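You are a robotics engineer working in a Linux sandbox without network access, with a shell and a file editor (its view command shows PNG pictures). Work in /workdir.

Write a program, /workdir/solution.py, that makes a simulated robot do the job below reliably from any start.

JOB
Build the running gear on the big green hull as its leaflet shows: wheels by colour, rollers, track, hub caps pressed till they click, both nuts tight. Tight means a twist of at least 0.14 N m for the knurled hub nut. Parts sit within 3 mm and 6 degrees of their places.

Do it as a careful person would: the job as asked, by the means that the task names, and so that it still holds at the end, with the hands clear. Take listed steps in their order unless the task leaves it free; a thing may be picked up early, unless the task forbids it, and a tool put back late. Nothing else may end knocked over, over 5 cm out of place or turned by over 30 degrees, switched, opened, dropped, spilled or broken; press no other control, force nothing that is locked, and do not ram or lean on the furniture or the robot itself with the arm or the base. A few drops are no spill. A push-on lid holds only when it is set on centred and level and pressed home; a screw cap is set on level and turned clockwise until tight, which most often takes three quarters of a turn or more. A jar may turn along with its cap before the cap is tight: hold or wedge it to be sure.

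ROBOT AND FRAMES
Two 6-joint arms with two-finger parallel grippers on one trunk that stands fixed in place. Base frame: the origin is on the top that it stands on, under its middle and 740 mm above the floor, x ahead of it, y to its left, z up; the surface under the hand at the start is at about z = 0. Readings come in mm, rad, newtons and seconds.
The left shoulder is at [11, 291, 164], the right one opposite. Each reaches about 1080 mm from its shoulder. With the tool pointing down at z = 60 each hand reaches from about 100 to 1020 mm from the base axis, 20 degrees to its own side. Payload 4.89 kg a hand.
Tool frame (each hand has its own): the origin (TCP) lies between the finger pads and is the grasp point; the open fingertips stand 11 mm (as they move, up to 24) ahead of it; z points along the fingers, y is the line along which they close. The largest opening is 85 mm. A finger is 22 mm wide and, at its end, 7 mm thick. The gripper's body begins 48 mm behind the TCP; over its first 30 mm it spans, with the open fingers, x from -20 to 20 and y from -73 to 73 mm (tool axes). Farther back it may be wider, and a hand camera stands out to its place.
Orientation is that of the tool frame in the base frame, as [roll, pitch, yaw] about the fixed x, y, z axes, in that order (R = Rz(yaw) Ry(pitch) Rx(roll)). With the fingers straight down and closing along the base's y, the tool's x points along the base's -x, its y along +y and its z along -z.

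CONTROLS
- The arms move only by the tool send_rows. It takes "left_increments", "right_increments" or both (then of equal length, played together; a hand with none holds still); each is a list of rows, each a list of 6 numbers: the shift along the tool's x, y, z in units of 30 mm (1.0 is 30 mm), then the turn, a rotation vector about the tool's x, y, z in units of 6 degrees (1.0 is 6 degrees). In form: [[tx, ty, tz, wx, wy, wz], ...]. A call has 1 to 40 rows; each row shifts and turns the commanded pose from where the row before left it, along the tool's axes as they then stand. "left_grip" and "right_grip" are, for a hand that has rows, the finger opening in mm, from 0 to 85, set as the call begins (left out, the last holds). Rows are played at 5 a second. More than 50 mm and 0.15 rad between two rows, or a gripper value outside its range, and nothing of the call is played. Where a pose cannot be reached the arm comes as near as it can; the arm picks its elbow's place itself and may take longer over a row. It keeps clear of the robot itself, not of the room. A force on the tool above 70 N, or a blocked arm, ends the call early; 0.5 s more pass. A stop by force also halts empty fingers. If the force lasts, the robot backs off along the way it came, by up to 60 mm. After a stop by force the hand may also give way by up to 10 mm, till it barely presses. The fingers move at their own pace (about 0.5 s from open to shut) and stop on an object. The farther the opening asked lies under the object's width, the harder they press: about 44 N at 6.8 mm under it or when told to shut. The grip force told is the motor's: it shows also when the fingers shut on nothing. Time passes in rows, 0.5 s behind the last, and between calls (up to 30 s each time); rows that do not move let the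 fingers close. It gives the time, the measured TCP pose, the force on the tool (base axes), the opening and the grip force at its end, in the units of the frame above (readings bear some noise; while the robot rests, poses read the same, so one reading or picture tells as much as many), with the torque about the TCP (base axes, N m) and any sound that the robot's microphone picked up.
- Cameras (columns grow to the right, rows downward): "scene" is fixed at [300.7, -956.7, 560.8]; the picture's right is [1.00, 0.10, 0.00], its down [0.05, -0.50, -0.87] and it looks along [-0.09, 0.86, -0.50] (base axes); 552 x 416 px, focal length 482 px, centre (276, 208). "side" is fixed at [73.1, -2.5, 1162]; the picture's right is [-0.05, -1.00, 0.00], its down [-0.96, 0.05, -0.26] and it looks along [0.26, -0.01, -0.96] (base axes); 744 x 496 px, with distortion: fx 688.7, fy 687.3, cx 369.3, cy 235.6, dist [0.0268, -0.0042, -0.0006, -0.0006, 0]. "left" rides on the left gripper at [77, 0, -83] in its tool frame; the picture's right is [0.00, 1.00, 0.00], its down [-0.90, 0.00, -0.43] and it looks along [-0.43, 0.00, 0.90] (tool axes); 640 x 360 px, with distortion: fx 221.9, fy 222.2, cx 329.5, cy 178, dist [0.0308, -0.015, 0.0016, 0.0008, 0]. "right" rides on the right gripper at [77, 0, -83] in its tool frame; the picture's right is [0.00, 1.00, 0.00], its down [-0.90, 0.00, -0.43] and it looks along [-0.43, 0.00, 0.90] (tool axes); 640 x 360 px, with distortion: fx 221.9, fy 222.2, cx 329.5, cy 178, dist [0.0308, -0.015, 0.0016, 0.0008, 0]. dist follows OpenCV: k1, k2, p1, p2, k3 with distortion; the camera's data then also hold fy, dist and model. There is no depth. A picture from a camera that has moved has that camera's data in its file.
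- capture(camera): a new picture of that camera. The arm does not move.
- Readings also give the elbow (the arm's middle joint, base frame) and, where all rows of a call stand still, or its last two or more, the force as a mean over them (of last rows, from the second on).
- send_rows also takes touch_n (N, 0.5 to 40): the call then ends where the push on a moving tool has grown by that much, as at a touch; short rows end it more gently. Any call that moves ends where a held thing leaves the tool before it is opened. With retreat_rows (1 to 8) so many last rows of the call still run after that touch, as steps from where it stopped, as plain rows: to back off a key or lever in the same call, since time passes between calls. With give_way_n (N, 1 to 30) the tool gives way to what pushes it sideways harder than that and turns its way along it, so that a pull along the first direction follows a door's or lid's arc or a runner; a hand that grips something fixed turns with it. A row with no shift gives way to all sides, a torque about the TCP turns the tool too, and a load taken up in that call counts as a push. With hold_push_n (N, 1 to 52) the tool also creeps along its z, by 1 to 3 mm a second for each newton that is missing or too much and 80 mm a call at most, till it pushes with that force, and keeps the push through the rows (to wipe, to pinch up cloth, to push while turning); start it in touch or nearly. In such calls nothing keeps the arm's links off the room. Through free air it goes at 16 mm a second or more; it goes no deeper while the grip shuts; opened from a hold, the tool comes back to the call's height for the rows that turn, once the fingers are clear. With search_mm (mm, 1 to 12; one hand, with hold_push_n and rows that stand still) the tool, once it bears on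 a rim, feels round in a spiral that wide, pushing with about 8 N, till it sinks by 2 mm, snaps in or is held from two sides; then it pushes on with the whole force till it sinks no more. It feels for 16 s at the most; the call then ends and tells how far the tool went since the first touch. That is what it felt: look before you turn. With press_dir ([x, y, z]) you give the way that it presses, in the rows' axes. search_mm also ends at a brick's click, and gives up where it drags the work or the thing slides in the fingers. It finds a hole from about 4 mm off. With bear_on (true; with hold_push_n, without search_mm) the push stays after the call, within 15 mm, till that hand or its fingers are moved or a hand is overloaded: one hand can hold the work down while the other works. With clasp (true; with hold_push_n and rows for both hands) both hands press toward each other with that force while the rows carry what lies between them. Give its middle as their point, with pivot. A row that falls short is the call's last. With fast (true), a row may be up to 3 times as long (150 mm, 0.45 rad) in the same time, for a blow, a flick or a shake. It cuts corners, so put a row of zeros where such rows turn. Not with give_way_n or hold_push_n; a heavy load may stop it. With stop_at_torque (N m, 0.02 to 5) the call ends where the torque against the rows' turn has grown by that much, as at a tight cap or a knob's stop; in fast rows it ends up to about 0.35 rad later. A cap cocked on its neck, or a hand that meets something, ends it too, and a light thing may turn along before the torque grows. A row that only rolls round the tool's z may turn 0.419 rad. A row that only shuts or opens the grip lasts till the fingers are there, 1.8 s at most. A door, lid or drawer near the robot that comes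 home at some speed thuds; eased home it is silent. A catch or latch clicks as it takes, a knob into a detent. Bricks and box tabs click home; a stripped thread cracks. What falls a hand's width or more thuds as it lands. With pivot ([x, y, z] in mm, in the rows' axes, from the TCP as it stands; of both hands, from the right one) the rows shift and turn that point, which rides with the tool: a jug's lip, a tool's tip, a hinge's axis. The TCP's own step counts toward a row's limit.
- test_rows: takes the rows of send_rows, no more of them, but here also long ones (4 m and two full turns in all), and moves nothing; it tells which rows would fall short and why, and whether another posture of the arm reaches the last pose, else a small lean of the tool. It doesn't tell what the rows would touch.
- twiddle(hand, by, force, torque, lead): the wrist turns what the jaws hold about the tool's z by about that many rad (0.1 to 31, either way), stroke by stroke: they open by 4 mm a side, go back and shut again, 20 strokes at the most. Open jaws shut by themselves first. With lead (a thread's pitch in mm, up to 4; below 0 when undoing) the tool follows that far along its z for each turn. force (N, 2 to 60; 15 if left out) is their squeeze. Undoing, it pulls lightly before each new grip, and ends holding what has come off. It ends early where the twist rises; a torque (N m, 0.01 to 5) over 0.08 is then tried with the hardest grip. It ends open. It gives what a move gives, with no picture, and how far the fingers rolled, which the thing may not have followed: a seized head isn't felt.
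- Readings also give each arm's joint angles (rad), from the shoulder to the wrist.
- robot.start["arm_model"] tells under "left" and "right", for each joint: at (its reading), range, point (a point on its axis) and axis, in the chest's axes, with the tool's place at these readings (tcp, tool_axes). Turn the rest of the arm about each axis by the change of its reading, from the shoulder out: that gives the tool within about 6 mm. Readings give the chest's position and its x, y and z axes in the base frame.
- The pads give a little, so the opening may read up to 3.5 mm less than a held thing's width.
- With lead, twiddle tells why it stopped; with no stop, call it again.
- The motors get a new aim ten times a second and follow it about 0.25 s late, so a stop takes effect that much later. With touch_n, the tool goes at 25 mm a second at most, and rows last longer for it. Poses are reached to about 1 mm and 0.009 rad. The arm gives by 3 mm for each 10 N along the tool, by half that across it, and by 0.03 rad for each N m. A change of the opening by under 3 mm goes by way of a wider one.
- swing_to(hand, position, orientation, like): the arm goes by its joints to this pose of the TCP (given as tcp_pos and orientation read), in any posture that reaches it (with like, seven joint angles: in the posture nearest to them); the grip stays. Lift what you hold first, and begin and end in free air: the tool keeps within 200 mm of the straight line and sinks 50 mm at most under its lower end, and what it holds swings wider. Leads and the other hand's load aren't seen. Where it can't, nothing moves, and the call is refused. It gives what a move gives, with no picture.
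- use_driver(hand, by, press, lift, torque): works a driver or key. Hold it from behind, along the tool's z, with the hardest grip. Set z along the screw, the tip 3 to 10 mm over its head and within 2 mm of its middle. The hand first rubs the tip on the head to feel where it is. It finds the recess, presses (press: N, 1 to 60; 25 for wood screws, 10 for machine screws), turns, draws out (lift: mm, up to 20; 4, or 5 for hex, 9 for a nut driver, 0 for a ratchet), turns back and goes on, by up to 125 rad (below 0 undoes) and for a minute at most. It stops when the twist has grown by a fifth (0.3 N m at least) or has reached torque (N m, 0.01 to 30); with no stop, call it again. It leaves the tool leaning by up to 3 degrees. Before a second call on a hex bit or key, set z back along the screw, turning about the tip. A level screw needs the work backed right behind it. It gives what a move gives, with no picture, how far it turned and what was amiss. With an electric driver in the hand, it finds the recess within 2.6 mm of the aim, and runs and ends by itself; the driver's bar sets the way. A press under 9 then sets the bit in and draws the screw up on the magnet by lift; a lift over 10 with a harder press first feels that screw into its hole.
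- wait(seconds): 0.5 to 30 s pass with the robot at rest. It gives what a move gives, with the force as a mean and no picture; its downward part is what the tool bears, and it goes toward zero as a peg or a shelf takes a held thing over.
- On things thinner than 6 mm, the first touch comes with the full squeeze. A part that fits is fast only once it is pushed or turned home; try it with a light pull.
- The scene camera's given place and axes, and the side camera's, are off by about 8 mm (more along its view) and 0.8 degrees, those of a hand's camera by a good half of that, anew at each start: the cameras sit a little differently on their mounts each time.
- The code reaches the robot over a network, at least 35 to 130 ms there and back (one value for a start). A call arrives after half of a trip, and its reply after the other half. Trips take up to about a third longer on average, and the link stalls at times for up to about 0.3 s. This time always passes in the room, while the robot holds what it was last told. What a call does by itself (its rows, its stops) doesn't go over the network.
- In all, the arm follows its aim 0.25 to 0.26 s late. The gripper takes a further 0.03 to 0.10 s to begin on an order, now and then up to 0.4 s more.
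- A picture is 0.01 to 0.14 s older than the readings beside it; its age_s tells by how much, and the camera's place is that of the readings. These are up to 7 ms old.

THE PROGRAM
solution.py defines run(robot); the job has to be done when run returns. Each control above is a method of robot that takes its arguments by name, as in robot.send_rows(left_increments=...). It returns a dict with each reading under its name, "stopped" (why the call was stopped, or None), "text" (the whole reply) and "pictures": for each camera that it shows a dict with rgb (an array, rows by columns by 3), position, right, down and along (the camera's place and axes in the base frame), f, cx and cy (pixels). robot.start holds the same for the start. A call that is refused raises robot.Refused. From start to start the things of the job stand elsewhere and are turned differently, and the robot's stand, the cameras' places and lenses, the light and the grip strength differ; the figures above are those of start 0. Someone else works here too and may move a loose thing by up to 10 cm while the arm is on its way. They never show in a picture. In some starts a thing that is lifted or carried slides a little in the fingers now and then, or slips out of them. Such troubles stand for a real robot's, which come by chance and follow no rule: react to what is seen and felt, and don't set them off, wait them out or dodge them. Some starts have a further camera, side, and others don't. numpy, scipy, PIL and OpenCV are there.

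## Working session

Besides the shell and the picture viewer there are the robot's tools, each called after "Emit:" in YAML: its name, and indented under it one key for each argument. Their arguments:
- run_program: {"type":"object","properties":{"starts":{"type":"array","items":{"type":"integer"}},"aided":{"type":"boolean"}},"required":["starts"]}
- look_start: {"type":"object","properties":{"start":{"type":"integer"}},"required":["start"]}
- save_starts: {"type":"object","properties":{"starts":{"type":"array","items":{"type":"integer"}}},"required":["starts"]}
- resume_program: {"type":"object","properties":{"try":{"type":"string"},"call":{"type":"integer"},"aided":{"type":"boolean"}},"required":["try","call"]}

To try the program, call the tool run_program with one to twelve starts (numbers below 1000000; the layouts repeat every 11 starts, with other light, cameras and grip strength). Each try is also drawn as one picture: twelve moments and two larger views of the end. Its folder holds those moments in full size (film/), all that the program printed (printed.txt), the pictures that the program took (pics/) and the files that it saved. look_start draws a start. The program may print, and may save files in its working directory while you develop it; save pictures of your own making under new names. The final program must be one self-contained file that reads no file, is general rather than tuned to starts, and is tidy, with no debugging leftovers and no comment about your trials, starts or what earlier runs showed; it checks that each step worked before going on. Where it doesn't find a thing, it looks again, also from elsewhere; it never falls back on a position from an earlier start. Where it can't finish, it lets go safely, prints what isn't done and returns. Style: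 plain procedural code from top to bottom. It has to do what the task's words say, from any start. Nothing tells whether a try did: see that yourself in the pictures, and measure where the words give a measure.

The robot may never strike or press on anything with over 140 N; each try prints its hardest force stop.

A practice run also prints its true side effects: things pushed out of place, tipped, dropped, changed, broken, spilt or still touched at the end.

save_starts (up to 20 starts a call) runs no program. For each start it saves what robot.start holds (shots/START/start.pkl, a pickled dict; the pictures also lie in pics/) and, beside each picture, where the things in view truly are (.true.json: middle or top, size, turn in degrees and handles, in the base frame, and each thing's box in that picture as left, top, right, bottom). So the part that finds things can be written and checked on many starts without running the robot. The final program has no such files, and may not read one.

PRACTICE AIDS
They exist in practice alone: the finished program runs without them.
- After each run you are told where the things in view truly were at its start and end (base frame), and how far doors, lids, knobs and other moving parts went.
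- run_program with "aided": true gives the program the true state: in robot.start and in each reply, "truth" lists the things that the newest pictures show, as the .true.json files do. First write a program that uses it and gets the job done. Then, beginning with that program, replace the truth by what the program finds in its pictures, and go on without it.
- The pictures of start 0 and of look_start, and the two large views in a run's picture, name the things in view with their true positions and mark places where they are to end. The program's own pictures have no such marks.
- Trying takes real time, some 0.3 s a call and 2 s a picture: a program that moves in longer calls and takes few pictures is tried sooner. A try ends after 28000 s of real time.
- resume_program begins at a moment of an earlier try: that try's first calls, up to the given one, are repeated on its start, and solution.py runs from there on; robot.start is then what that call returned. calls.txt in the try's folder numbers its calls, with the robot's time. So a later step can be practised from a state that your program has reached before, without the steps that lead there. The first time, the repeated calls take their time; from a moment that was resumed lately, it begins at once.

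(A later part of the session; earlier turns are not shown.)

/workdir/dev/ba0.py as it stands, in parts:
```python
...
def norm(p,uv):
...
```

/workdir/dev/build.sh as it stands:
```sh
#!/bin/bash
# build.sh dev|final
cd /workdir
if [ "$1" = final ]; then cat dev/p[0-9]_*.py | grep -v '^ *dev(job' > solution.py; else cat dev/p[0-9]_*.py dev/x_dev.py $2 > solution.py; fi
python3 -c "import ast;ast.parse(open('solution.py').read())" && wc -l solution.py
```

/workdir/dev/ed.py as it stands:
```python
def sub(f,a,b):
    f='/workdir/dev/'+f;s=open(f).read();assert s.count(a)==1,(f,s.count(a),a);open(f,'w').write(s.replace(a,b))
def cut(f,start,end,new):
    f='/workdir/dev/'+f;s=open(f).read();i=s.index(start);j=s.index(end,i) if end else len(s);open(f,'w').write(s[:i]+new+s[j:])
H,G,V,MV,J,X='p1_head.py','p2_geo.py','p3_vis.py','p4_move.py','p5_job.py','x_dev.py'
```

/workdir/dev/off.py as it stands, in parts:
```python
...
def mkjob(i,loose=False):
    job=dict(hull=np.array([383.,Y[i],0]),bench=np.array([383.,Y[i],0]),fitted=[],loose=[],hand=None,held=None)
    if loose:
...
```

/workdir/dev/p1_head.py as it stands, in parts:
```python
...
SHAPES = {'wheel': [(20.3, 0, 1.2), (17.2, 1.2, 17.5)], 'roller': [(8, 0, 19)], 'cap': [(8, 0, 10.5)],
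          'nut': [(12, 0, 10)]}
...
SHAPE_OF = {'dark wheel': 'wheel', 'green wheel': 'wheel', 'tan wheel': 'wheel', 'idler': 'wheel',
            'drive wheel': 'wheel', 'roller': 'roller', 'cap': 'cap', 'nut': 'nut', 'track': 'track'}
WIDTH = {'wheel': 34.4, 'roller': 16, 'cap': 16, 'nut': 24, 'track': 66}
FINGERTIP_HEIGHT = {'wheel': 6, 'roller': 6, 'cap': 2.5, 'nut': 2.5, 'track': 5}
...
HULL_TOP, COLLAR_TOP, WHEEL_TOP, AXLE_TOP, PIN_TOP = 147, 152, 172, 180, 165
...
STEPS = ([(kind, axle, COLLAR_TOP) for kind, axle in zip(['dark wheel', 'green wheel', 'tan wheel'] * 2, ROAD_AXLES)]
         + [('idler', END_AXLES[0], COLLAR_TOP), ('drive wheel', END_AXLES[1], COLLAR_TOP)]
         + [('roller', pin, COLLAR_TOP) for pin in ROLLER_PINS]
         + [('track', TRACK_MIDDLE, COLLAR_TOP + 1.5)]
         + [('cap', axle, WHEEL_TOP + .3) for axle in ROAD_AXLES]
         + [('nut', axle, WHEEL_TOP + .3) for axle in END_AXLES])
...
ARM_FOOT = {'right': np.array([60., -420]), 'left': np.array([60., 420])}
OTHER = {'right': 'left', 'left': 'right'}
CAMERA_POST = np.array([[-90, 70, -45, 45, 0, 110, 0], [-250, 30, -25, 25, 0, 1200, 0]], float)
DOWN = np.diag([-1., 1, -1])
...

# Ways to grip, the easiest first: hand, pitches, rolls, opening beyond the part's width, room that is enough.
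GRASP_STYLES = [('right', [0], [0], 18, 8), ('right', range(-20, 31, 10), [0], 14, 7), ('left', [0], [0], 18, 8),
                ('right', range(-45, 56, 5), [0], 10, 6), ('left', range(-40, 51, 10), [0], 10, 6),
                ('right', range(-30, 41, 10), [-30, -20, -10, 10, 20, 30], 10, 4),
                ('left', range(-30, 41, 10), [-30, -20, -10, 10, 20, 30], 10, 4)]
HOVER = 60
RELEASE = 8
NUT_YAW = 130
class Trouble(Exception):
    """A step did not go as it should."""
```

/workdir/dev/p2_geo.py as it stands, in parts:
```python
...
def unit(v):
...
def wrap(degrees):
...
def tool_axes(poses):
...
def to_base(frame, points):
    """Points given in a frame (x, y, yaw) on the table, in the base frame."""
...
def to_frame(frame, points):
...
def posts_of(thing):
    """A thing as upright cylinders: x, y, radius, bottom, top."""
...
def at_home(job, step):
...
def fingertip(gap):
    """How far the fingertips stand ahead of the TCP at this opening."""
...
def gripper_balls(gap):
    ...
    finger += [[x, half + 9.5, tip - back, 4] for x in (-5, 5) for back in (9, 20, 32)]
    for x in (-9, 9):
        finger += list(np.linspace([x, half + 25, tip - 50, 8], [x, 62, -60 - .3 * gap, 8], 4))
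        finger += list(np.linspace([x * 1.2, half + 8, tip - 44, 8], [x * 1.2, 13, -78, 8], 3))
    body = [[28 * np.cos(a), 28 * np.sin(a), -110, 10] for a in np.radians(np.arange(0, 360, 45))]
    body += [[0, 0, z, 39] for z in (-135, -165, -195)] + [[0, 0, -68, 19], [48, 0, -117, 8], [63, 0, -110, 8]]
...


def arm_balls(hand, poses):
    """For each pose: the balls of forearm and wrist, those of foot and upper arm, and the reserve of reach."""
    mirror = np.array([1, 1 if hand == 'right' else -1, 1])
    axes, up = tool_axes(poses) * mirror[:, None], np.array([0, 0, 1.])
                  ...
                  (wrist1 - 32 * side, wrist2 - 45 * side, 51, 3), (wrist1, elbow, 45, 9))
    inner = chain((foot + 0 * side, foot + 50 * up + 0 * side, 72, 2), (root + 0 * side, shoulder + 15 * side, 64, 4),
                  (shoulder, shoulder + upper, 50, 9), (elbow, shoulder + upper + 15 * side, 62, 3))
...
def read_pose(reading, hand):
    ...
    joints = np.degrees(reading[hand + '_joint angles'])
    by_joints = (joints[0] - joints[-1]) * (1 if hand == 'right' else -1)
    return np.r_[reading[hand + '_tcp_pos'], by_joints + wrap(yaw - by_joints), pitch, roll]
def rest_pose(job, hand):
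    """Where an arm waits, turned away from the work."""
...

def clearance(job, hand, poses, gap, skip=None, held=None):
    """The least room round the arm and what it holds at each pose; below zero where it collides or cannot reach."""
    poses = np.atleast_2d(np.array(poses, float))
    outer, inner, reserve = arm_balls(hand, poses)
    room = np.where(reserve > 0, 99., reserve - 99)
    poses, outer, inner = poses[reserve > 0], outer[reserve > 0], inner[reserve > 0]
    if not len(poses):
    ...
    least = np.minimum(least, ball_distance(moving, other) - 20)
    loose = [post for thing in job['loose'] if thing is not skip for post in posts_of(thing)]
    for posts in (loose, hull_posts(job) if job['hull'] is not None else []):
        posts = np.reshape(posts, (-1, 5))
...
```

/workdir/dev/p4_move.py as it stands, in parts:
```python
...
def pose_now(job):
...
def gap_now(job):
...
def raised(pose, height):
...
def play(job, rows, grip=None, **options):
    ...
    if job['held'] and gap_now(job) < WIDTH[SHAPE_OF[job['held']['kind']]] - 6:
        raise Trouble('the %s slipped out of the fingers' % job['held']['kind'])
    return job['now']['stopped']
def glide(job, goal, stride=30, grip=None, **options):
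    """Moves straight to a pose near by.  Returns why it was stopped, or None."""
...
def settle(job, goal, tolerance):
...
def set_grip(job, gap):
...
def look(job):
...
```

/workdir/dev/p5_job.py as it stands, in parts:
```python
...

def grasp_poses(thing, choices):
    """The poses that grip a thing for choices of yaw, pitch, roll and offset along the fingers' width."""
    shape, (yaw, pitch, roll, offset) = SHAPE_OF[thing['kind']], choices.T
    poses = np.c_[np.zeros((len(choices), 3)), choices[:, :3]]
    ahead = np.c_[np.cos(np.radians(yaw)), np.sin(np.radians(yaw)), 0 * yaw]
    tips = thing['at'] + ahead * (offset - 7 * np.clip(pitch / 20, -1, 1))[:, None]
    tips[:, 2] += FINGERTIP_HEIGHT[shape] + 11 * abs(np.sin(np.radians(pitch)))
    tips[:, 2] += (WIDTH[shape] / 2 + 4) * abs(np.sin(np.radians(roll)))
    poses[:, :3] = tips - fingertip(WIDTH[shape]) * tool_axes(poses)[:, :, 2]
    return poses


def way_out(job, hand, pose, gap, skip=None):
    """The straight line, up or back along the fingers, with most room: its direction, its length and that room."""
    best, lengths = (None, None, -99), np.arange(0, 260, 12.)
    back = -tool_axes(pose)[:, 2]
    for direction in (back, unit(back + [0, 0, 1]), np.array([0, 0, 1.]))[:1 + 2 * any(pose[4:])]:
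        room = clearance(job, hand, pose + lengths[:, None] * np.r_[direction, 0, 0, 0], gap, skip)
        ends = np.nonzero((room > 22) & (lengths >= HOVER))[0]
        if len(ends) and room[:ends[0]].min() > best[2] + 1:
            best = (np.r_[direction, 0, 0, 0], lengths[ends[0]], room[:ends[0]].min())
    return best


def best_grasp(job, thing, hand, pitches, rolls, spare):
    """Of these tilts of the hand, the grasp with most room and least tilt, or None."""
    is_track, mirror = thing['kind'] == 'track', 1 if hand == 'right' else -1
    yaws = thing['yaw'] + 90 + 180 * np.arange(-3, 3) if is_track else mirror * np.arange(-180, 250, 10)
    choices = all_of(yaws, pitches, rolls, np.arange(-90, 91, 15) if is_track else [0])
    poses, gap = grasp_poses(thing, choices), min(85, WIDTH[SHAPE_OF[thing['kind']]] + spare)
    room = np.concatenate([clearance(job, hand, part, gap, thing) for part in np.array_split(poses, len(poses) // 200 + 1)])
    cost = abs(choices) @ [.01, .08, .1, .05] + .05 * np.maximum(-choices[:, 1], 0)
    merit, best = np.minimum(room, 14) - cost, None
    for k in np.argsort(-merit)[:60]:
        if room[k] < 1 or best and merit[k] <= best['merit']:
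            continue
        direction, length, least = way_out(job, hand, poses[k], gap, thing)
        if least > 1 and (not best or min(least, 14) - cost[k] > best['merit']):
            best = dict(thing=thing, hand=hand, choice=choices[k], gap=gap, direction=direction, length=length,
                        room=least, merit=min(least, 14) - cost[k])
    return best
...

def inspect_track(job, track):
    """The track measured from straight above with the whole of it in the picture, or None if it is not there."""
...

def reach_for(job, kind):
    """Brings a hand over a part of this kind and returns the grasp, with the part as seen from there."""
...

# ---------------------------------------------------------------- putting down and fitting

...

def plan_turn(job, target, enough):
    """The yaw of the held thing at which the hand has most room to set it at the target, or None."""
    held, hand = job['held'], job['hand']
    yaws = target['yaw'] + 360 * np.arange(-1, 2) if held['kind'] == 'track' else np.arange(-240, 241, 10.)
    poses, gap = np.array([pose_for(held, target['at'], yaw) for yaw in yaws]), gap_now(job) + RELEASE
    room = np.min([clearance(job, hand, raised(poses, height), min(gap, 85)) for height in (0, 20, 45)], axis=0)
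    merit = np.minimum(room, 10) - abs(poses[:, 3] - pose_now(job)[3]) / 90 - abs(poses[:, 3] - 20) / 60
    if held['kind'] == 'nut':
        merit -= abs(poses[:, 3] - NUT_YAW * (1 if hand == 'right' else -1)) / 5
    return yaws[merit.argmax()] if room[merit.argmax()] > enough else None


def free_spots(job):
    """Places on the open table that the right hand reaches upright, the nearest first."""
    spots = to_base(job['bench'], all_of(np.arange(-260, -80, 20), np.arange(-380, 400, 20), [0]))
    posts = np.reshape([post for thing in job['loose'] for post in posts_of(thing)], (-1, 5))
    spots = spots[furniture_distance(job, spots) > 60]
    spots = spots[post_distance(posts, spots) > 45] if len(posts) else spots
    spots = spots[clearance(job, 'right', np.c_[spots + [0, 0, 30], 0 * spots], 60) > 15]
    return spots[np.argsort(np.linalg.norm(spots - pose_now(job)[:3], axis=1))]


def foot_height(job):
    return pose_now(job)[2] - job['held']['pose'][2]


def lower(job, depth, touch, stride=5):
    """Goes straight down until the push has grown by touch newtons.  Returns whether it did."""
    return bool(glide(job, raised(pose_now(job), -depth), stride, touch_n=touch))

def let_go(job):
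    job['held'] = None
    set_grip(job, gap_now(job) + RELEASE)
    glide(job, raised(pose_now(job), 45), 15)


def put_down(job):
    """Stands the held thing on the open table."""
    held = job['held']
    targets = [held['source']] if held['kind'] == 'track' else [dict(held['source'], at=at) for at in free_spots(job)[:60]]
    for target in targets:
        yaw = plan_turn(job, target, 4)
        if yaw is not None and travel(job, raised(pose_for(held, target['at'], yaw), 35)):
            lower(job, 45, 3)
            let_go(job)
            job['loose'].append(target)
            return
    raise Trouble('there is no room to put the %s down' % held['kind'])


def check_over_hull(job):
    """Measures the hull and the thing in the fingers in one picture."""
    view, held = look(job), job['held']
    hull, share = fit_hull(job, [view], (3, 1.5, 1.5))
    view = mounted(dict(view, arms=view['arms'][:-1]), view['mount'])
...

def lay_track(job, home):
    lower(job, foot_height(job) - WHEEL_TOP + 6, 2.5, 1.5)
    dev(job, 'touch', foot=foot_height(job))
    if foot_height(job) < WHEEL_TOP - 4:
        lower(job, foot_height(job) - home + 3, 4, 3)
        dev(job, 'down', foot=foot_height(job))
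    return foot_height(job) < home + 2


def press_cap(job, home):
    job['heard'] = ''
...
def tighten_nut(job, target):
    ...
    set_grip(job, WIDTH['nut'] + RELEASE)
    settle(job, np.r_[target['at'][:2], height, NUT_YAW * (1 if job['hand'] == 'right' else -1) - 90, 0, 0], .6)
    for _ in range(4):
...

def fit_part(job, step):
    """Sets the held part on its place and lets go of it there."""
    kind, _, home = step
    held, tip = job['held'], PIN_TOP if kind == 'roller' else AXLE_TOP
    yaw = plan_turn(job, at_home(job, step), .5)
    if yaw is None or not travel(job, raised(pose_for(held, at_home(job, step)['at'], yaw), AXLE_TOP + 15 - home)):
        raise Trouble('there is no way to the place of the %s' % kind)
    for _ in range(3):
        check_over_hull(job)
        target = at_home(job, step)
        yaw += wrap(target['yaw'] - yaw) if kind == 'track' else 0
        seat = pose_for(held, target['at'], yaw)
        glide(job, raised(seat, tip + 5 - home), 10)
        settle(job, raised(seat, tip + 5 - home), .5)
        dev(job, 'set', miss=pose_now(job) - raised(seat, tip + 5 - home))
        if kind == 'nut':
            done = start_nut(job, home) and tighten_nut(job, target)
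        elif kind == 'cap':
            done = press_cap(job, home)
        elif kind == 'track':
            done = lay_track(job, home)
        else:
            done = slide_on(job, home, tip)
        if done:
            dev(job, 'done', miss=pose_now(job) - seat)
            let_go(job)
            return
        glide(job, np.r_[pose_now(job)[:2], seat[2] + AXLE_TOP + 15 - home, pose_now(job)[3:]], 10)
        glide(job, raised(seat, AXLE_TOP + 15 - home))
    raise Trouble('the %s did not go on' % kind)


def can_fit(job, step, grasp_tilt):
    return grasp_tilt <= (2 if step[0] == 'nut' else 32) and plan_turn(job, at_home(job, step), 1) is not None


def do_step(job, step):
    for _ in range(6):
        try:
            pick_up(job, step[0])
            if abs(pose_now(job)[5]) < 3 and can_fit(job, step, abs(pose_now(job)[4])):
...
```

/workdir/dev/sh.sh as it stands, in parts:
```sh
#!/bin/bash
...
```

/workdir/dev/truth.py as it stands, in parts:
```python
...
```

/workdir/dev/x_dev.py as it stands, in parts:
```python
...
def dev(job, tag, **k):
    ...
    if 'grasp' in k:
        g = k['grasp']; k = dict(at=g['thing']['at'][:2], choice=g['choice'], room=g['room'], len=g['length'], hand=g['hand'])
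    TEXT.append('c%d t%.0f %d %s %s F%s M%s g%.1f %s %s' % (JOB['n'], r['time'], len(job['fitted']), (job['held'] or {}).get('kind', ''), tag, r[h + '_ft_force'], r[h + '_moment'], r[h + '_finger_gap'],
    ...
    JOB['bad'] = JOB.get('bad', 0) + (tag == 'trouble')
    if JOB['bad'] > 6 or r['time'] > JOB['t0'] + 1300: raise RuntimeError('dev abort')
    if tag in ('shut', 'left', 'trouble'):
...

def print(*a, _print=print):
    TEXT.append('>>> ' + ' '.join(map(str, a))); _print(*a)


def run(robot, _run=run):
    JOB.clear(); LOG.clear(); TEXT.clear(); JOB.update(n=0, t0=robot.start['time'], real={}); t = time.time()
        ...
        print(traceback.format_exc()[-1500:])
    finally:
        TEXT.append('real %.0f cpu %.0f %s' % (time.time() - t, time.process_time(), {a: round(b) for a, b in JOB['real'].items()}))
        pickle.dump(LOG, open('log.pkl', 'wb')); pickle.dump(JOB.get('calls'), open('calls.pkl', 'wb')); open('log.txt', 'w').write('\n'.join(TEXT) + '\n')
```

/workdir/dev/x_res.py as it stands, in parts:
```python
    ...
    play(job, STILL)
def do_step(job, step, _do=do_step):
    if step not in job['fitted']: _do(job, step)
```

```bash
cd /workdir
python3 - <<'EOF'
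exec(open('/workdir/dev/ed.py').read())
cut(H,"# Ways to grip, the easiest first","HOVER = 60","""# Ways to grip, the easiest first: hand, pitches, rolls, opening beyond the part's width, room that is enough.
GRASP_STYLES = [('right', [0], [0], 18, 8), ('right', range(-20, 31, 10), [0], 14, 7), ('left', [0], [0], 18, 8),
                ('right', range(-40, 71, 10), [0, -12, 12, -24, 24], 11, 6),
                ('left', range(-40, 71, 10), [0, -12, 12, -24, 24], 11, 6)]
""")
# slimmer knuckles, fat foot for loads, the aimed-at thing counts with a bonus
sub(G,"""    for x in (-9, 9):
        finger += list(np.linspace([x, half + 25, tip - 50, 8], [x, 62, -60 - .3 * gap, 8], 4))
        finger += list(np.linspace([x * 1.2, half + 8, tip - 44, 8], [x * 1.2, 13, -78, 8], 3))
""","""    for side in (-1, 1):
        finger += list(np.linspace([7 * side, half + 25, tip - 50, 8], [7 * side, 56 + gap / 12, -61 - .3 * gap, 8], 4))
        finger += list(np.linspace([11 * side, half + 8, tip - 44, 8], [11 * side, 13, -78, 8], 3))
""")
sub(G,"(foot + 0 * side, foot + 50 * up + 0 * side, 72, 2)","(foot + 30 * up + 0 * side, foot + 90 * up + 0 * side, 85, 2)")
sub(G,"def clearance(job, hand, poses, gap, skip=None, held=None):","def clearance(job, hand, poses, gap, aim=None, held=None):")
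sub(G,"""    poses = np.atleast_2d(np.array(poses, float))
    outer,""","""    poses = np.atleast_2d(np.array(poses, float))
    if len(poses) > 200:
        return np.concatenate([clearance(job, hand, half, gap, aim, held) for half in np.array_split(poses, 2)])
    outer,""")
sub(G,"""    loose = [post for thing in job['loose'] if thing is not skip for post in posts_of(thing)]
""","""    loose = [post for thing in job['loose'] if thing is not aim for post in posts_of(thing)]
    loose += [np.subtract(post, [0, 0, 4, 0, 4]) for post in (posts_of(aim) if aim else []) if post[4] - post[3] > 5]
""")
cut(J,"def grasp_poses(","def inspect_track(",'''def grasp_poses(thing, choices):
    """The poses that grip a thing.

    A choice is yaw, pitch, roll, the offset along the fingers' width, the rise of the fingertips, and three numbers
    that bend the way out away from the fingers' line.
    """
    shape, (yaw, pitch, _, offset, rise) = SHAPE_OF[thing['kind']], choices.T[:5]
    poses = np.c_[np.zeros((len(choices), 3)), choices[:, :3]]
    axes, ahead = tool_axes(poses), np.c_[np.cos(np.radians(yaw)), np.sin(np.radians(yaw)), 0 * yaw]
    tips = thing['at'] + ahead * (offset - 7 * np.clip(pitch / 20, -1, 1))[:, None]
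    tips[:, 2] += FINGERTIP_HEIGHT[shape] + rise + abs(axes[:, 2, :2]) @ [11, WIDTH[shape] / 2 + 5]
    poses[:, :3] = tips - fingertip(WIDTH[shape]) * axes[:, :, 2]
    return poses


def within_limits(thing, choices):
    """The choices cut down so that both pads get a hold on a round part."""
    shape, choices = SHAPE_OF[thing['kind']], choices.copy()
    depth = SHAPES[shape][-1][2] - 6
    steepest = min(24, np.degrees(np.arcsin((depth - 1) / (WIDTH[shape] + 5))))
    choices[:, 1:4] = np.clip(choices[:, 1:4], [-50, -steepest, -4], [70, steepest, 4])
    highest = np.maximum(depth - (WIDTH[shape] + 5) * abs(np.sin(np.radians(choices[:, 2]))) - 1, 2)
    choices[:, 4] = np.clip(choices[:, 4] + FINGERTIP_HEIGHT[shape], 2, highest) - FINGERTIP_HEIGHT[shape]
    return choices


def rate_grasps(job, thing, hand, gap, choices, count):
    """The most promising of these choices as grasps, best first: much room on the way in and little tilt."""
    poses, lengths = grasp_poses(thing, choices), np.r_[0:60:6, 60:250:12]
    cost = abs(choices) @ [.005, .03, .05, .05, .05, .2, .2, .2] + .02 * np.maximum(-choices[:, 1], 0)
    for blocked in job['blocked']:
        cost += 12 * np.exp(-(((poses - blocked) / [40, 40, 40, 25, 20, 15]) ** 2).sum(1))
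    best = np.argsort(cost - np.minimum(clearance(job, hand, poses, gap, thing), 12))[:count]
    directions = np.c_[unit(choices[best, 5:] - tool_axes(poses[best])[:, :, 2]), np.zeros((len(best), 3))]
    lines = poses[best, None] + lengths[:, None] * directions[:, None]
    rooms, grasps = clearance(job, hand, lines.reshape(-1, 6), gap, thing).reshape(len(best), -1), []
    for k, direction, room in zip(best, directions, rooms):
        free = np.minimum(room, 20) - 99 * (lengths < HOVER)
        least = room[:free.argmax() + 1].min() - (20 - free.max()) / 2
        grasps.append(dict(thing=thing, hand=hand, gap=gap, choice=choices[k], pose=poses[k], direction=direction,
                           length=lengths[free.argmax()], room=least, merit=min(least, 12) - cost[k]))
    return sorted(grasps, key=lambda grasp: -grasp['merit'])


def improve(job, grasp):
    """The grasp varied by chance, in ever smaller steps, toward more room."""
    chance, thing = np.random.default_rng(len(job['blocked'])), grasp['thing']
    for scale in (1, 1, 1, .7, .7, .5, .3, .2):
        choices = grasp['choice'] + scale * chance.normal(0, [8, 6, 5, 2, 2, .12, .12, .12], (60, 8))
        choices = within_limits(thing, np.vstack([grasp['choice'], choices]))
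        trial = rate_grasps(job, thing, grasp['hand'], grasp['gap'], choices, 16)[0]
        grasp = max(grasp, trial, key=lambda grasp: grasp['merit'])
    return grasp


def best_grasp(job, thing, hand, pitches, rolls, spare):
    """The best grasp in one style."""
    gap, yaws = min(85, WIDTH[SHAPE_OF[thing['kind']]] + spare), np.arange(-180, 250, 10) * MIRROR[hand]
    if thing['kind'] == 'track':
        yaws = thing['yaw'] + 90 + 180 * np.arange(-3, 3)
        choices = all_of(yaws, pitches, [0], np.arange(-90, 91, 15), [0], [0], [0], [0])
        return rate_grasps(job, thing, hand, gap, choices, 12)[0]
    choices = within_limits(thing, all_of(yaws, pitches, rolls, [0], [0], [0], [0], [0, 1] if any(pitches) else [0]))
    grasps = rate_grasps(job, thing, hand, gap, choices, 150 if any(rolls) else 30)
    if not any(rolls) or grasps[0]['room'] < -25:
        return grasps[0]
    unlike = []
    for grasp in grasps:
        if all(abs(grasp['choice'] - other['choice']).max() > 35 for other in unlike):
            unlike.append(grasp)
    return max((improve(job, grasp) for grasp in unlike[:3]), key=lambda grasp: grasp['merit'])


def plan_grasp(job, things):
    """The easiest grasp of any of these things."""
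    grasps = []
    for hand, pitches, rolls, spare, enough in GRASP_STYLES:
        for thing in things:
            grasps.append(best_grasp(job, thing, hand, pitches, rolls, spare))
            if grasps[-1]['room'] >= enough:
                return grasps[-1]
    grasp = max(grasps, key=lambda grasp: grasp['merit'])
    if grasp['room'] < 0:
        raise Trouble('there is no room to grip the %s' % things[0]['kind'])
    return grasp


''')
sub(H,"OTHER = {'right': 'left', 'left': 'right'}","OTHER = {'right': 'left', 'left': 'right'}\nMIRROR = {'right': 1, 'left': -1}")
sub(G,"np.array([1, 1 if hand == 'right' else -1, 1])","np.array([1, MIRROR[hand], 1])")
sub(G,"(joints[0] - joints[-1]) * (1 if hand == 'right' else -1)","(joints[0] - joints[-1]) * MIRROR[hand]")
EOF
sed -i "s/hand=None,held=None)/hand=None,held=None,blocked=[])/" dev/off.py
cat > dev/t24.py <<'EOF'
exec(open('/workdir/dev/off.py').read())
from multiprocessing import Pool
def one(a):
    i,p=a;job=mkjob(i,1);th=min(job['loose'],key=lambda t:np.linalg.norm(t['at'][:2]-[383,Y[i]]-p));shape=SHAPE_OF[th['kind']];out='%d %s %s'%(i,shape,p)
    for st in GRASP_STYLES[-2:]:
        t=time.time();g=best_grasp(job,th,*st[:4]);out+='\n   %s %s room %.1f len %d dir %s %.0fs'%(g['hand'],g['choice'],g['room'],g['length'],g['direction'][:3],time.time()-t)
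    return out
if __name__=='__main__':
    print('\n'.join(Pool(2).map(one,[(0,(124,157)),(0,(97,-138)),(7,(131,164)),(4,(133,-164)),(10,(127,-172))],1)))
EOF
OMP_NUM_THREADS=1 python3 dev/t24.py
```

```text
0 wheel (124, 157)
   right [-22.38 -25.97 -15.09  -4.    -4.     0.29   0.11  -0.4 ] room 6.3 len 84 dir [-0.    0.74  0.67] 19s
   left [-22.38 -25.97 -15.09  -4.    -4.     0.29   0.11  -0.4 ] room 6.3 len 84 dir [-0.    0.74  0.67] 19s
0 roller (97, -138)
   right [ 30.94 -12.11  13.51   2.59   1.09   0.15  -0.09  -0.06] room 3.1 len 144 dir [ 0.09 -0.41  0.91] 20s
   left [ 31.79 -11.91  12.77   2.96   1.21   0.12  -0.07   0.93] room 2.9 len 108 dir [ 0.03 -0.19  0.98] 14s
7 wheel (131, 164)
   right [-14.18 -26.38 -15.36  -3.92  -4.     0.05  -0.24   0.94] room 5.4 len 120 dir [-0.17  0.06  0.98] 20s
   left [-14.18 -26.38 -15.36  -3.92  -4.     0.05  -0.24   0.94] room 5.4 len 120 dir [-0.17  0.06  0.98] 23s
4 roller (133, -164)
   right [  6.64 -29.96  23.6   -3.59  -2.41   0.2   -0.28   0.83] room 9.2 len 132 dir [-0.11 -0.41  0.91] 21s
   left [ 30.46 -17.07  -4.42  -2.18   0.91   0.05   0.18  -0.05] room -2.7 len 132 dir [-0.26  0.11  0.96] 17s
10 roller (127, -172)
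   right [  7.62 -25.94  19.47  -3.4   -1.     0.23   0.02   1.16] room 9.4 len 132 dir [-0.06 -0.18  0.98] 28s
   left [  3.19 -25.69  21.02  -1.68  -3.24   0.06   0.03   0.95] room 8.4 len 84 dir [-0.17 -0.19  0.97] 19s
```

```bash
cd /workdir && python3 - <<'EOF'
exec(open('/workdir/dev/ed.py').read())
cut(J,"def reach_for(","# ---------------------------------------------------------------- putting down",'''def back_out(job):
    """Leaves a narrow place along the line that was noted for it."""
    pose, job['exit'] = job['exit'], None
    if pose is not None:
        glide(job, pose, 15)


def go_in(job, grasp, distance):
    """Goes along a grasp's line to this distance from the grip, ready to stop at a touch."""
    goal = grasp['pose'] + distance * grasp['direction']
    if glide(job, goal, 10, touch_n=6) and abs(pose_now(job) - goal).max() > 2.5:
        job['blocked'].append(grasp['pose'])
        raise Trouble('the hand met something on its way to the %s' % grasp['thing']['kind'])


def reach_for(job, kind):
    """Brings a hand over a part of this kind and returns the grasp, with the part as seen from there."""
    for _ in range(8):
        if not any(thing['kind'] == kind for thing in job['loose']):
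            search_table(job, kind)
        things = sorted((thing for thing in job['loose'] if thing['kind'] == kind), key=lambda thing: -worth(thing))
        if kind == 'track':
            take_hand(job, 'right')
            things = [inspect_track(job, things[0])]
            if not things[0]:
                continue
        grasp = plan_grasp(job, things)
        dev(job, 'plan', grasp=grasp)
        take_hand(job, grasp['hand'])
        outside = grasp['pose'] + grasp['length'] * grasp['direction']
        if not travel(job, outside, grasp['gap']):
            job['blocked'].append(grasp['pose'])
            continue
        job['exit'] = outside
        if grasp['length'] > HOVER:
            go_in(job, grasp, HOVER)
        seen = confirm(job, grasp['thing'])
        if seen:
            checked = rate_grasps(job, seen, grasp['hand'], grasp['gap'], grasp['choice'][None], 1)[0]
            if checked['room'] > min(grasp['room'] - 1.5, 5):
                return checked
        back_out(job)
    raise Trouble('the hand did not get to a %s' % kind)


def pick_up(job, kind):
    """Finds a part of this kind, grips it and lifts it clear."""
    grasp = reach_for(job, kind)
    thing = grasp['thing']
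    job['exit'] = grasp['pose'] + grasp['length'] * grasp['direction']
    settle(job, grasp['pose'] + HOVER * grasp['direction'], 1.2)
    go_in(job, grasp, 0)
    settle(job, grasp['pose'], .8)
    pose = pose_now(job)
    set_grip(job, 0)
    forget(job, thing)
    if abs(gap_now(job) - WIDTH[SHAPE_OF[kind]]) > 3:
        set_grip(job, grasp['gap'])
        raise Trouble('the fingers did not close on the %s' % kind)
    job['held'] = dict(kind=kind, yaw=thing.get('yaw', 0), pose=pose_in_hand(thing, pose))
    dev(job, 'shut', grasp=grasp)
    if kind == 'track':
        shifts = all_of([0, -25, 25], [0, -25, 25], [8], [0], [0], [0])
        lifts = pose + shifts[:, None] + all_of([0], [0], [0, 30, 60], [0], [0], [0])
        room = clearance(job, job['hand'], lifts.reshape(-1, 6), gap_now(job), held=job['held'])
        aside, _, job['exit'] = lifts[np.minimum(room.reshape(len(shifts), -1).min(1), 12).argmax()]
        glide(job, aside, 10)
    back_out(job)


def pose_in_hand(thing, pose):
    """The tool's pose in the frame of a thing that it has just gripped; level fingers centre and square the thing."""
    yaw = 90 * np.sign(wrap(pose[3] - thing['yaw'])) if thing['kind'] == 'track' else 0
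    rolled = abs(pose[5]) > 2
    place = to_frame(np.r_[thing['at'][:2], pose[3]], pose[:3]) * [1, rolled, 1] - [0, 0, thing['at'][2]]
    return np.r_[to_base(np.array([0, 0, yaw]), place), yaw, pose[4], pose[5] * rolled]


''')
cut(J,"def plan_turn(","def foot_height(",'''def plan_turn(job, target, enough):
    """The yaw of the held thing at which the hand has most room to set it at the target, or None."""
    held, hand = job['held'], job['hand']
    yaws = target['yaw'] + 360 * np.arange(-1, 2) if held['kind'] == 'track' else np.arange(-240, 241, 10.)
    poses, gap = np.array([pose_for(held, target['at'], yaw) for yaw in yaws]), gap_now(job) + RELEASE
    room = np.min([clearance(job, hand, raised(poses, height), min(gap, 85)) for height in (0, 20, 45)], axis=0)
    merit = np.minimum(room, 10) - abs(poses[:, 3] - pose_now(job)[3]) / 90 - abs(poses[:, 3] - 20) / 60
    if held['kind'] == 'nut':
        merit -= abs(poses[:, 3] - NUT_YAW * MIRROR[hand]) / 5 + 99 * (room < enough)
    return yaws[merit.argmax()] if room[merit.argmax()] > enough else None


def free_spots(job):
    """Places for the held thing on the open table, where the right hand can grip it upright; the nearest first."""
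    held, spots = job['held'], []
    for at in to_base(job['bench'], all_of(np.arange(-260, -80, 25), np.arange(-380, 400, 25), [0])):
        spots.append(dict(kind=held['kind'], at=at, yaw=job['bench'][2] + 180 * round(held['yaw'] / 180), match=.8,
                          range=200))
    turned = 90 if held['kind'] == 'track' else 0
    upright = dict(held, pose=np.array([0, 0, 30, turned, 0, 0.]))
    poses = np.array([pose_for(upright, spot['at'], spot['yaw'] * bool(turned)) for spot in spots])
    poses[:, 3] = (poses[:, 3] + 90) % 180 - 90
    room = clearance(job, 'right', poses, 85, held=upright)
    merit = np.minimum(room, 22) - np.linalg.norm(poses[:, :2] - pose_now(job)[:2], axis=1) / 50
    return [spots[k] for k in np.argsort(-merit)[:60] if room[k] > 8]


''')
cut(J,"def let_go(","def check_over_hull(",'''def let_go(job):
    """Opens the fingers a little and draws the hand straight up."""
    job['held'], job['exit'] = None, raised(pose_now(job), 45)
    set_grip(job, gap_now(job) + RELEASE)
    back_out(job)


def put_down(job):
    """Stands the held thing on the open table."""
    held = job['held']
    for spot in free_spots(job):
        yaw = plan_turn(job, spot, 6)
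        if yaw is not None and travel(job, raised(pose_for(held, spot['at'], yaw), 40)):
            job['exit'] = pose_now(job)
            if not lower(job, 50, 3):
                raise Trouble('the %s did not meet the table' % held['kind'])
            dev(job, 'put', foot=foot_height(job), at=spot['at'])
            let_go(job)
            job['loose'].append(spot)
            return
    raise Trouble('there is no room to put the %s down' % held['kind'])


''')
cut(J,"def lay_track(","def press_cap(",'''def lay_track(job, home):
    """Lowers the track round the wheels onto their flanges."""
    lower(job, foot_height(job) - home + 3, 4, 3)
    dev(job, 'touch', foot=foot_height(job))
    return foot_height(job) < home + 3


''')
sub(J,"NUT_YAW * (1 if job['hand'] == 'right' else -1) - 90","(NUT_YAW - 90) * MIRROR[job['hand']]")
cut(J,"def fit_part(",None,'''def fit_part(job, step):
    """Sets the held part on its place and lets go of it there."""
    kind, _, home = step
    held, tip = job['held'], PIN_TOP if kind == 'roller' else AXLE_TOP
    hover = AXLE_TOP - home + (35 if kind == 'track' else 15)
    yaw = plan_turn(job, at_home(job, step), .5)
    if not travel(job, raised(pose_for(held, at_home(job, step)['at'], yaw), hover)):
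        raise Trouble('there is no way to the place of the %s' % kind)
    for _ in range(2 if kind == 'track' else 3):
        check_over_hull(job)
        target = at_home(job, step)
        yaw += wrap(target['yaw'] - yaw) if kind == 'track' else 0
        seat = pose_for(held, target['at'], yaw)
        job['exit'] = raised(seat, hover)
        start = raised(seat, hover - 10 if kind == 'track' else tip + 5 - home)
        glide(job, start, 10)
        settle(job, start, .5)
        dev(job, 'set', miss=pose_now(job) - start)
        if kind == 'nut':
            done = start_nut(job, home) and tighten_nut(job, target)
        elif kind == 'cap':
            done = press_cap(job, home)
        elif kind == 'track':
            done = lay_track(job, home)
        else:
            done = slide_on(job, home, tip)
        if done:
            dev(job, 'done', miss=pose_now(job) - seat)
            let_go(job)
            return
        if not job['held']:
            break
        job['exit'] = raised(pose_now(job), seat[2] + hover - pose_now(job)[2])
        back_out(job)
        glide(job, raised(seat, hover))
    raise Trouble('the %s did not go on' % kind)


def can_fit(job, step):
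    """Whether the part, as it is held, can be set on its place."""
    pitch, roll = abs(job['held']['pose'][4:])
    return roll == 0 and pitch < (2 if step[0] == 'nut' else 32) and plan_turn(job, at_home(job, step), 1) is not None


def recover(job):
    """Gets the hand clear and empty after something went wrong, and looks where it has been."""
    back_out(job)
    if job['held']:
        put_down(job)
    else:
        set_grip(job, 45)
        note_parts(job, look(job))


def do_step(job, step):
    """Fits one part.  A part that can only be gripped awkwardly is first put down in the open."""
    troubled = False
    for _ in range(7):
        try:
            if troubled:
                recover(job)
            troubled = False
            pick_up(job, step[0])
            if can_fit(job, step):
                fit_part(job, step)
                job['fitted'].append(step)
                dev(job, 'left')
                return
            put_down(job)
        except Trouble as trouble:
            print('Trying again: %s.' % trouble)
            dev(job, 'trouble')
            troubled = True
    raise Trouble('the %s could not be fitted' % step[0])


def run(robot):
    job = dict(robot=robot, now=robot.start, hand='right', heard='', mounts={}, hull=None, bench=None, fitted=[],
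               loose=[], held=None, exit=None, blocked=[])
    try:
        survey(job)
        for step in STEPS:
            do_step(job, step)
    except Trouble as trouble:
        print('Stopped: %s.' % trouble)
        recover(job)
    park(job, job['hand'])
    left = [step[0] for step in STEPS if step not in job['fitted']]
    print('Not fitted: %s.' % ', '.join(left) if left else 'The running gear is built.')
''')
sub(MV,"""        raise Trouble('the %s slipped out of the fingers' % job['held']['kind'])""","""        kind, job['held'] = job['held']['kind'], None
        raise Trouble('the %s slipped out of the fingers' % kind)""")
sub(J,'''    pose, job['exit'] = job['exit'], None
    if pose is not None:
        glide(job, pose, 15)
''','''    if job['exit'] is not None:
        glide(job, job['exit'], 15)
    job['exit'] = None
''')
sub(X,"if JOB['bad'] > 6 or r['time'] > JOB['t0'] + 1300","if JOB['bad'] > 8 or r['time'] > JOB['t0'] + 1300")
sub(X,"""def run(robot, _run=run):""","""def do_step(job, step, _do=do_step):
    JOB['bad0'] = JOB.get('bad', 0)
    _do(job, step)


def run(robot, _run=run):""")
sub(X,"if JOB['bad'] > 8 or","if JOB['bad'] > 8 or JOB['bad'] - JOB['bad0'] > 3 or")
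sub(X,"""    finally:
""","""    finally:
        if 'job' in JOB: TEXT.append('hull %s bench %s' % (JOB['job']['hull'], JOB['job']['bench']))
""")
EOF
cat > dev/t20.py <<'EOF'
exec(open('/workdir/dev/off.py').read())
from multiprocessing import Pool
def one(i):
    job=mkjob(i,1);out=''
    for th in job['loose']:
        t=time.time();g=plan_grasp(job,[th]);t=time.time()-t
        if g['hand']=='left' or any(g['choice'][1:]) or g['room']<8: out+='%d %s %s %s %s %.1f %d %.0fs\n'%(i,th['kind'],th['at'][:2]-job['hull'][:2],g['hand'],g['choice'][:5].round(),g['room'],g['length'],t)
    return out
if __name__=='__main__': print(''.join(Pool(2).map(one,range(11),1)).replace('array',''))
EOF
OMP_NUM_THREADS=1 python3 dev/t20.py; dev/build.sh dev
```

```text
0 dark wheel [124. 157.] right [-22. -26. -15.  -4.  -4.] 6.3 84 28s
0 tan wheel [-218.  383.] right [-73.  57.   2.   4.  -0.] 10.1 120 23s
0 drive wheel [208. 352.] right [130.  30.   0.   0.   0.] 11.1 60 2s
0 roller [  97. -138.] right [ 31. -12.  14.   3.   1.] 3.1 144 46s
0 cap [-201. -225.] right [20. 30.  0.  0.  0.] 11.2 60 1s
0 cap [-152. -263.] right [ 0. 20.  0.  0.  0.] 11.1 60 2s
0 cap [-113. -288.] right [ 0. 10.  0.  0.  0.] 11.4 60 2s
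1 dark wheel [-209.  257.] right [50. 10.  0.  0.  0.] 11.1 60 2s
1 idler [164. 263.] right [60. 20.  0.  0.  0.] 11.1 60 2s
1 track [-143.    2.] right [ 89.   0.   0. -90.   0.] 11.1 60 0s
1 cap [-228. -118.] right [ 0. 10.  0.  0.  0.] 11.4 60 2s
2 tan wheel [-213.  272.] right [-20.  30.   0.   0.   0.] 11.1 84 2s
2 idler [239. 274.] right [113.  55. -15.   4.  -4.] 9.8 60 19s
2 drive wheel [229. 345.] left [0. 0. 0. 0. 0.] 13.0 60 3s
2 roller [ 112. -197.] right [  1. -15.  11.  -1.   2.] 9.6 60 26s
2 cap [-150. -217.] right [ 0. 10.  0.  0.  0.] 11.4 60 2s
2 cap [ -98. -300.] right [ 0. 10.  0.  0.  0.] 11.4 60 2s
2 cap [-192. -346.] right [10. 30.  0.  0.  0.] 11.2 60 1s
3 idler [179. 292.] right [-30. -10.   0.   0.   0.] 11.1 60 2s
3 track [-208.   14.] right [84.  0.  0. 15.  0.] 12.6 60 0s
3 cap [-104. -235.] right [ 0. 10.  0.  0.  0.] 11.4 60 2s
3 cap [-161. -216.] right [ 0. 20.  0.  0.  0.] 11.1 60 1s
3 cap [-129.  -99.] right [ 0. 10.  0.  0.  0.] 11.4 60 2s
4 idler [253. 304.] left [30.  0.  0.  0.  0.] 13.0 60 3s
4 drive wheel [192. 392.] right [-10. -20.   0.   0.   0.] 11.1 60 2s
4 roller [ 133. -164.] right [  7. -30.  24.  -4.  -2.] 9.2 132 26s
4 cap [-218. -175.] right [16. 43. -0.  4.  0.] 6.7 60 23s
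4 cap [-263. -319.] right [-30.  30.   0.   0.   0.] 11.2 60 1s
4 cap [-106. -243.] right [ 0. 10.  0.  0.  0.] 11.4 60 2s
5 idler [265. 274.] right [121.  54.  -3.   4.  -1.] 10.1 60 19s
5 drive wheel [162. 384.] right [  0. -20.   0.   0.   0.] 11.1 60 2s
5 roller [ 120. -201.] right [ 17. -18.   4.  -2.   4.] 10.1 132 26s
5 cap [-113. -228.] right [ 0. 10.  0.  0.  0.] 11.4 60 2s
5 cap [-195. -261.] right [20. 30.  0.  0.  0.] 11.2 60 1s
6 green wheel [-273.  187.] right [ 0. 10.  0.  0.  0.] 11.1 60 2s
6 tan wheel [-162.  333.] right [ 0. 30.  0.  0.  0.] 11.1 60 2s
6 idler [211. 280.] right [153.  30.  -0.   4.   4.] 10.5 60 20s
6 roller [ 113. -204.] right [-110.   30.    0.    0.    0.] 9.9 60 3s
6 cap [-213. -141.] right [50. 10.  0.  0.  0.] 11.4 60 2s
6 cap [-119. -217.] right [ 0. 10.  0.  0.  0.] 11.4 60 3s
6 cap [-135. -282.] right [ 0. 20.  0.  0.  0.] 11.1 60 2s
6 cap [-157. -198.] right [20. 10.  0.  0.  0.] 11.4 60 2s
7 dark wheel [131. 164.] right [-14. -26. -15.  -4.  -4.] 5.4 120 57s
7 tan wheel [-256.  325.] right [-50.  20.   0.   0.   0.] 11.1 120 3s
7 drive wheel [206. 313.] right [170.  30.   0.   0.   0.] 10.3 60 3s
7 roller [   9. -241.] right [ 90. -10.   0.   0.   0.] 11.2 60 3s
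7 cap [-177. -177.] right [40. 10.  0.  0.  0.] 11.4 60 2s
7 cap [-133. -322.] right [ 0. 20.  0.  0.  0.] 11.1 60 2s
7 cap [-206. -319.] right [ 2. 33.  0.  4.  1.] 10.6 84 18s
7 cap [-122. -254.] right [ 0. 10.  0.  0.  0.] 11.4 60 2s
8 green wheel [-193.  226.] right [20. 20.  0.  0.  0.] 11.1 60 2s
8 track [-110.   38.] right [ 89.   0.   0. -90.   0.] 12.6 60 1s
9 idler [295. 263.] right [-53. -24.   7.  -4.  -0.] 10.1 60 28s
9 track [-152.   19.] right [ 86. -20.   0.   0.   0.] 10.5 60 1s
9 cap [ -69. -109.] right [  0. -10.   0.   0.   0.] 11.4 60 3s
10 green wheel [-319.  214.] right [30. 20.  0.  0.  0.] 11.1 60 2s
10 tan wheel [-54. 453.] right [210. -10.   0.   0.   0.] 9.5 60 2s
10 idler [149. 268.] right [-20. -10.   0.   0.   0.] 11.1 84 2s
10 drive wheel [194. 339.] right [130.  30.   0.   0.   0.] 11.1 60 2s
10 roller [ 127. -172.] right [  8. -26.  19.  -3.  -1.] 9.4 132 25s
10 cap [-108. -300.] right [ 0. 10.  0.  0.  0.] 11.4 60 2s
10 cap [ -65. -128.] right [  0. -10.   0.   0.   0.] 11.4 60 2s

1537 solution.py
```

```bash
cd /workdir && cat > dev/t25.py <<'EOF'
exec(open('/workdir/dev/off.py').read())
for i in (1,8,9):
    job=mkjob(i,1);th=[t for t in job['loose'] if t['kind']=='track'][0];print(i,th)
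    for y in (-90,90):
      for p in (0,10,20,-10,-20):
        ch=all_of([th['yaw']+y],[p],[0],np.arange(-90,91,15),[0],[0],[0],[0]);q=grasp_poses(th,ch)
        print(y,p,clearance(job,'right',q,84,th).round().astype(int),arm_balls('right',q)[2].round().astype(int)[::3])
EOF
python3 dev/t25.py
```

```text
1 {'kind': 'track', 'at': array([ 240., -513.,    0.]), 'yaw': -1.0}
-90 0 [-146 -146 -145 -144 -142 -139 -136 -131 -126 -119 -112 -103   11] [-47 -45 -37 -20   5]
-90 10 [-132 -130 -127 -124 -119 -114 -108 -101   13   13   13   13   13] [-33 -25  -9  14  40]
-90 20 [-118 -114 -109 -103  -21  -11    0   12   13   13   13   13   13] [-19  -4  19  41  39]
-90 -10 [-155 -158 -159 -160 -161 -161 -159 -157 -154 -150 -144 -138 -130] [-56 -61 -60 -51 -31]
-90 -20 [-158 -164 -170 -174 -178 -180 -182 -182 -181 -179 -176 -171 -165] [-59 -75 -83 -80 -66]
90 0 [  11 -103 -112 -119 -126 -131 -136 -139 -142 -144 -145 -146 -146] [  4 -20 -37 -45 -47]
90 10 [-130 -138 -144 -150 -154 -157 -159 -161 -161 -160 -159 -158 -155] [-31 -51 -60 -61 -56]
90 20 [-165 -171 -176 -179 -181 -182 -182 -180 -178 -174 -170 -164 -158] [-66 -80 -83 -75 -59]
90 -10 [  13   13   13   13   13 -101 -108 -114 -119 -124 -127 -130 -132] [  1   4  -9 -25 -33]
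90 -20 [-100  -99   13   13   13   13   13   13   13 -103 -109 -114 -118] [ -1   1   3  -4 -19]
8 {'kind': 'track', 'at': array([ 273., -477.,    0.]), 'yaw': -1.0}
-90 0 [-126 -128 -128 -128 -127 -126 -124 -120 -116 -112 -106 -100   13] [-27 -29 -25 -13   6]
-90 10 [-120 -119 -117 -114 -111 -107 -102   13   13   13   13   13   13] [-21 -15  -3  15  39]
-90 20 [-111 -107 -103    6    8   12   13   13   13   13   13   13   13] [-12   1  19  43  47]
-90 -10 [-123 -128 -132 -135 -137 -138 -139 -138 -137 -134 -131 -127 -121] [-24 -36 -40 -35 -22]
-90 -20 [-114 -122 -129 -135 -141 -146 -149 -152 -153 -153 -152 -150 -147] [-15 -36 -50 -54 -48]
90 0 [  13 -100 -106 -112 -116 -120 -124 -126 -127 -128 -128 -128 -126] [  6 -13 -25 -29 -27]
90 10 [-121 -127 -131 -134 -137 -138 -139 -138 -137 -135 -132 -128 -123] [-22 -35 -40 -36 -24]
90 20 [-147 -150 -152 -153 -153 -152 -149 -146 -141 -135 -129 -122 -114] [-48 -54 -50 -36 -15]
90 -10 [  13   13   13   13   13   13 -102 -107 -111 -114 -117 -119 -120] [ 11  15  -3 -15 -21]
90 -20 [  13   13   13   13   13   13   13   13   13   13 -103 -107 -111] [  7  10  14   1 -12]
9 {'kind': 'track', 'at': array([ 231., -496.,    0.]), 'yaw': -4.0}
-90 0 [-147 -147 -148 -147 -147 -146 -144 -141 -138 -133 -127 -121 -113] [-48 -48 -45 -34 -14]
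-90 10 [-135 -134 -133 -131 -128 -125 -121 -116 -110 -103   11   13   13] [-36 -32 -22  -4  22]
-90 20 [-125 -122 -119 -115 -110 -104  -25  -14   -2   10   13   13   13] [-26 -16   2  27  36]
-90 -10 [-152 -156 -159 -161 -162 -163 -163 -163 -162 -160 -157 -152 -147] [-53 -62 -64 -61 -48]
-90 -20 [-148 -156 -164 -170 -175 -179 -182 -184 -186 -186 -185 -183 -179] [-49 -71 -83 -87 -80]
90 0 [-113 -121 -127 -133 -138 -141 -144 -146 -147 -147 -148 -147 -147] [-14 -34 -45 -48 -48]
90 10 [-147 -152 -157 -160 -162 -163 -163 -163 -162 -161 -159 -156 -152] [-48 -61 -64 -62 -53]
90 20 [-179 -183 -185 -186 -186 -184 -182 -179 -175 -170 -164 -156 -148] [-80 -87 -83 -71 -49]
90 -10 [  13   13   13 -103 -110 -116 -121 -125 -128 -131 -133 -134 -135] [  1  -4 -22 -32 -36]
90 -20 [-100  -99   13   13   13   13   13 -104 -110 -115 -119 -122 -125] [ -1   1   2 -16 -26]
```

```bash
cd /workdir && python3 - <<'EOF'
exec(open('/workdir/dev/ed.py').read())
sub(J,"choices = all_of(yaws, pitches, [0], np.arange(-90, 91, 15), [0], [0], [0], [0])\n        return rate_grasps(job, thing, hand, gap, choices, 12)[0]",
"choices = all_of(yaws, range(-30, 31, 10), [0], range(-90, 91, 15), [0], [0], [0], [0])\n        return rate_grasps(job, thing, hand, 85, choices, 12)[0]")
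sub(X,"if JOB['bad'] > 8 or JOB['bad'] - JOB['bad0'] > 3 or r['time'] > JOB['t0'] + 1300: raise RuntimeError('dev abort')\n    if tag in ('shut', 'left', 'trouble'):\n        JOB['tag'] = tag; look(job)",
"if JOB['bad'] > 9 or r['time'] > JOB['t0'] + 1400: raise RuntimeError('dev abort')\n    if tag in ('shut', 'left', 'trouble'):\n        JOB['tag'] = tag; look(job)\n    if tag == 'trouble' and JOB['bad'] - JOB['bad0'] > 2: raise KeyboardInterrupt")
sub(X,"    _do(job, step)\n","    try:\n        _do(job, step)\n    except KeyboardInterrupt:\n        print('SKIP', step[0]); recover(job)\n")
sub(X,"k = dict(at=g['thing']['at'][:2], choice=g['choice'], room=g['room'], len=g['length'], hand=g['hand'])","k = dict(kind=g['thing']['kind'][:5], at=g['thing']['at'][:2], ch=g['choice'][:5].round(), room=g['room'], len=int(g['length']), hand=g['hand'][0])")
sub(X,"""def print(*a, _print=print):
    TEXT.append('>>> ' + ' '.join(map(str, a))); _print(*a)""","""def print(*a, _print=print):
    TEXT.append('>>> ' + ' '.join(map(str, a)))
    if not str(a[0]).startswith('Trying'): _print(*a)""")
EOF
dev/build.sh dev; python3 - <<'EOF'
exec(open('/workdir/dev/off.py').read())
for i in range(11):
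    job=mkjob(i,1);th=[t for t in job['loose'] if t['kind']=='track'][0];g=plan_grasp(job,[th])
    job['hand']='right';job['held']=dict(kind='track',yaw=th['yaw'],pose=pose_in_hand(th,g['pose']))
    import builtins
    globals()['pose_now']=lambda job:g['pose'];globals()['gap_now']=lambda job:66;globals()['read_pose']=lambda r,h:rest_pose(job,h);job['now']=None
    forget(job,th);job['fitted']=STEPS[:11]
    y=plan_turn(job,at_home(job,STEPS[11]),1);sp=free_spots(job)
    print(i,g['choice'][:4],round(g['room'],1),job['held']['pose'],y,len(sp),sp[0]['at'],plan_turn(job,sp[0],6))
EOF
```

```text
1542 solution.py
0 [-78.   0.   0.   0.] 13.2 [  0.    0.   22.5 -90.    0.    0. ] 0.0 30 [ 248. -120.    0.] 0.0
1 [-91.  30.   0.   0.] 13.2 [  0.    -1.75  25.65 -90.    30.     0.  ] 0.0 10 [ 248. -595.    0.] 0.0
2 [67.  0.  0.  0.] 13.2 [  0.    0.   22.5 -90.    0.    0. ] 0.0 20 [198. -45.   0.] 180.0
3 [84. 10.  0.  0.] 13.3 [ -0.     0.46  24.14 -90.    10.     0.  ] 0.0 12 [ 173. -120.    0.] 180.0
4 [82.  0.  0.  0.] 13.2 [ 0.   0.  22.5 90.   0.   0. ] 0.0 17 [ 248. -195.    0.] 0.0
5 [70.  0.  0.  0.] 13.2 [ 0.   0.  22.5 90.   0.   0. ] 0.0 21 [198. -95.   0.] 0.0
6 [90.  0.  0.  0.] 13.2 [ 0.   0.  22.5 90.   0.   0. ] 0.0 11 [248. -70.   0.] 0.0
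7 [88.  0.  0.  0.] 13.2 [ 0.   0.  22.5 90.   0.   0. ] 0.0 14 [273. -95.   0.] 0.0
8 [-91.  20.   0.   0.] 13.2 [ -0.     1.02  25.2  -90.    20.     0.  ] 0.0 18 [ 223. -620.    0.] 0.0
Traceback (most recent call last):
  File "<stdin>", line 9, in <module>
IndexError: list index out of range
```

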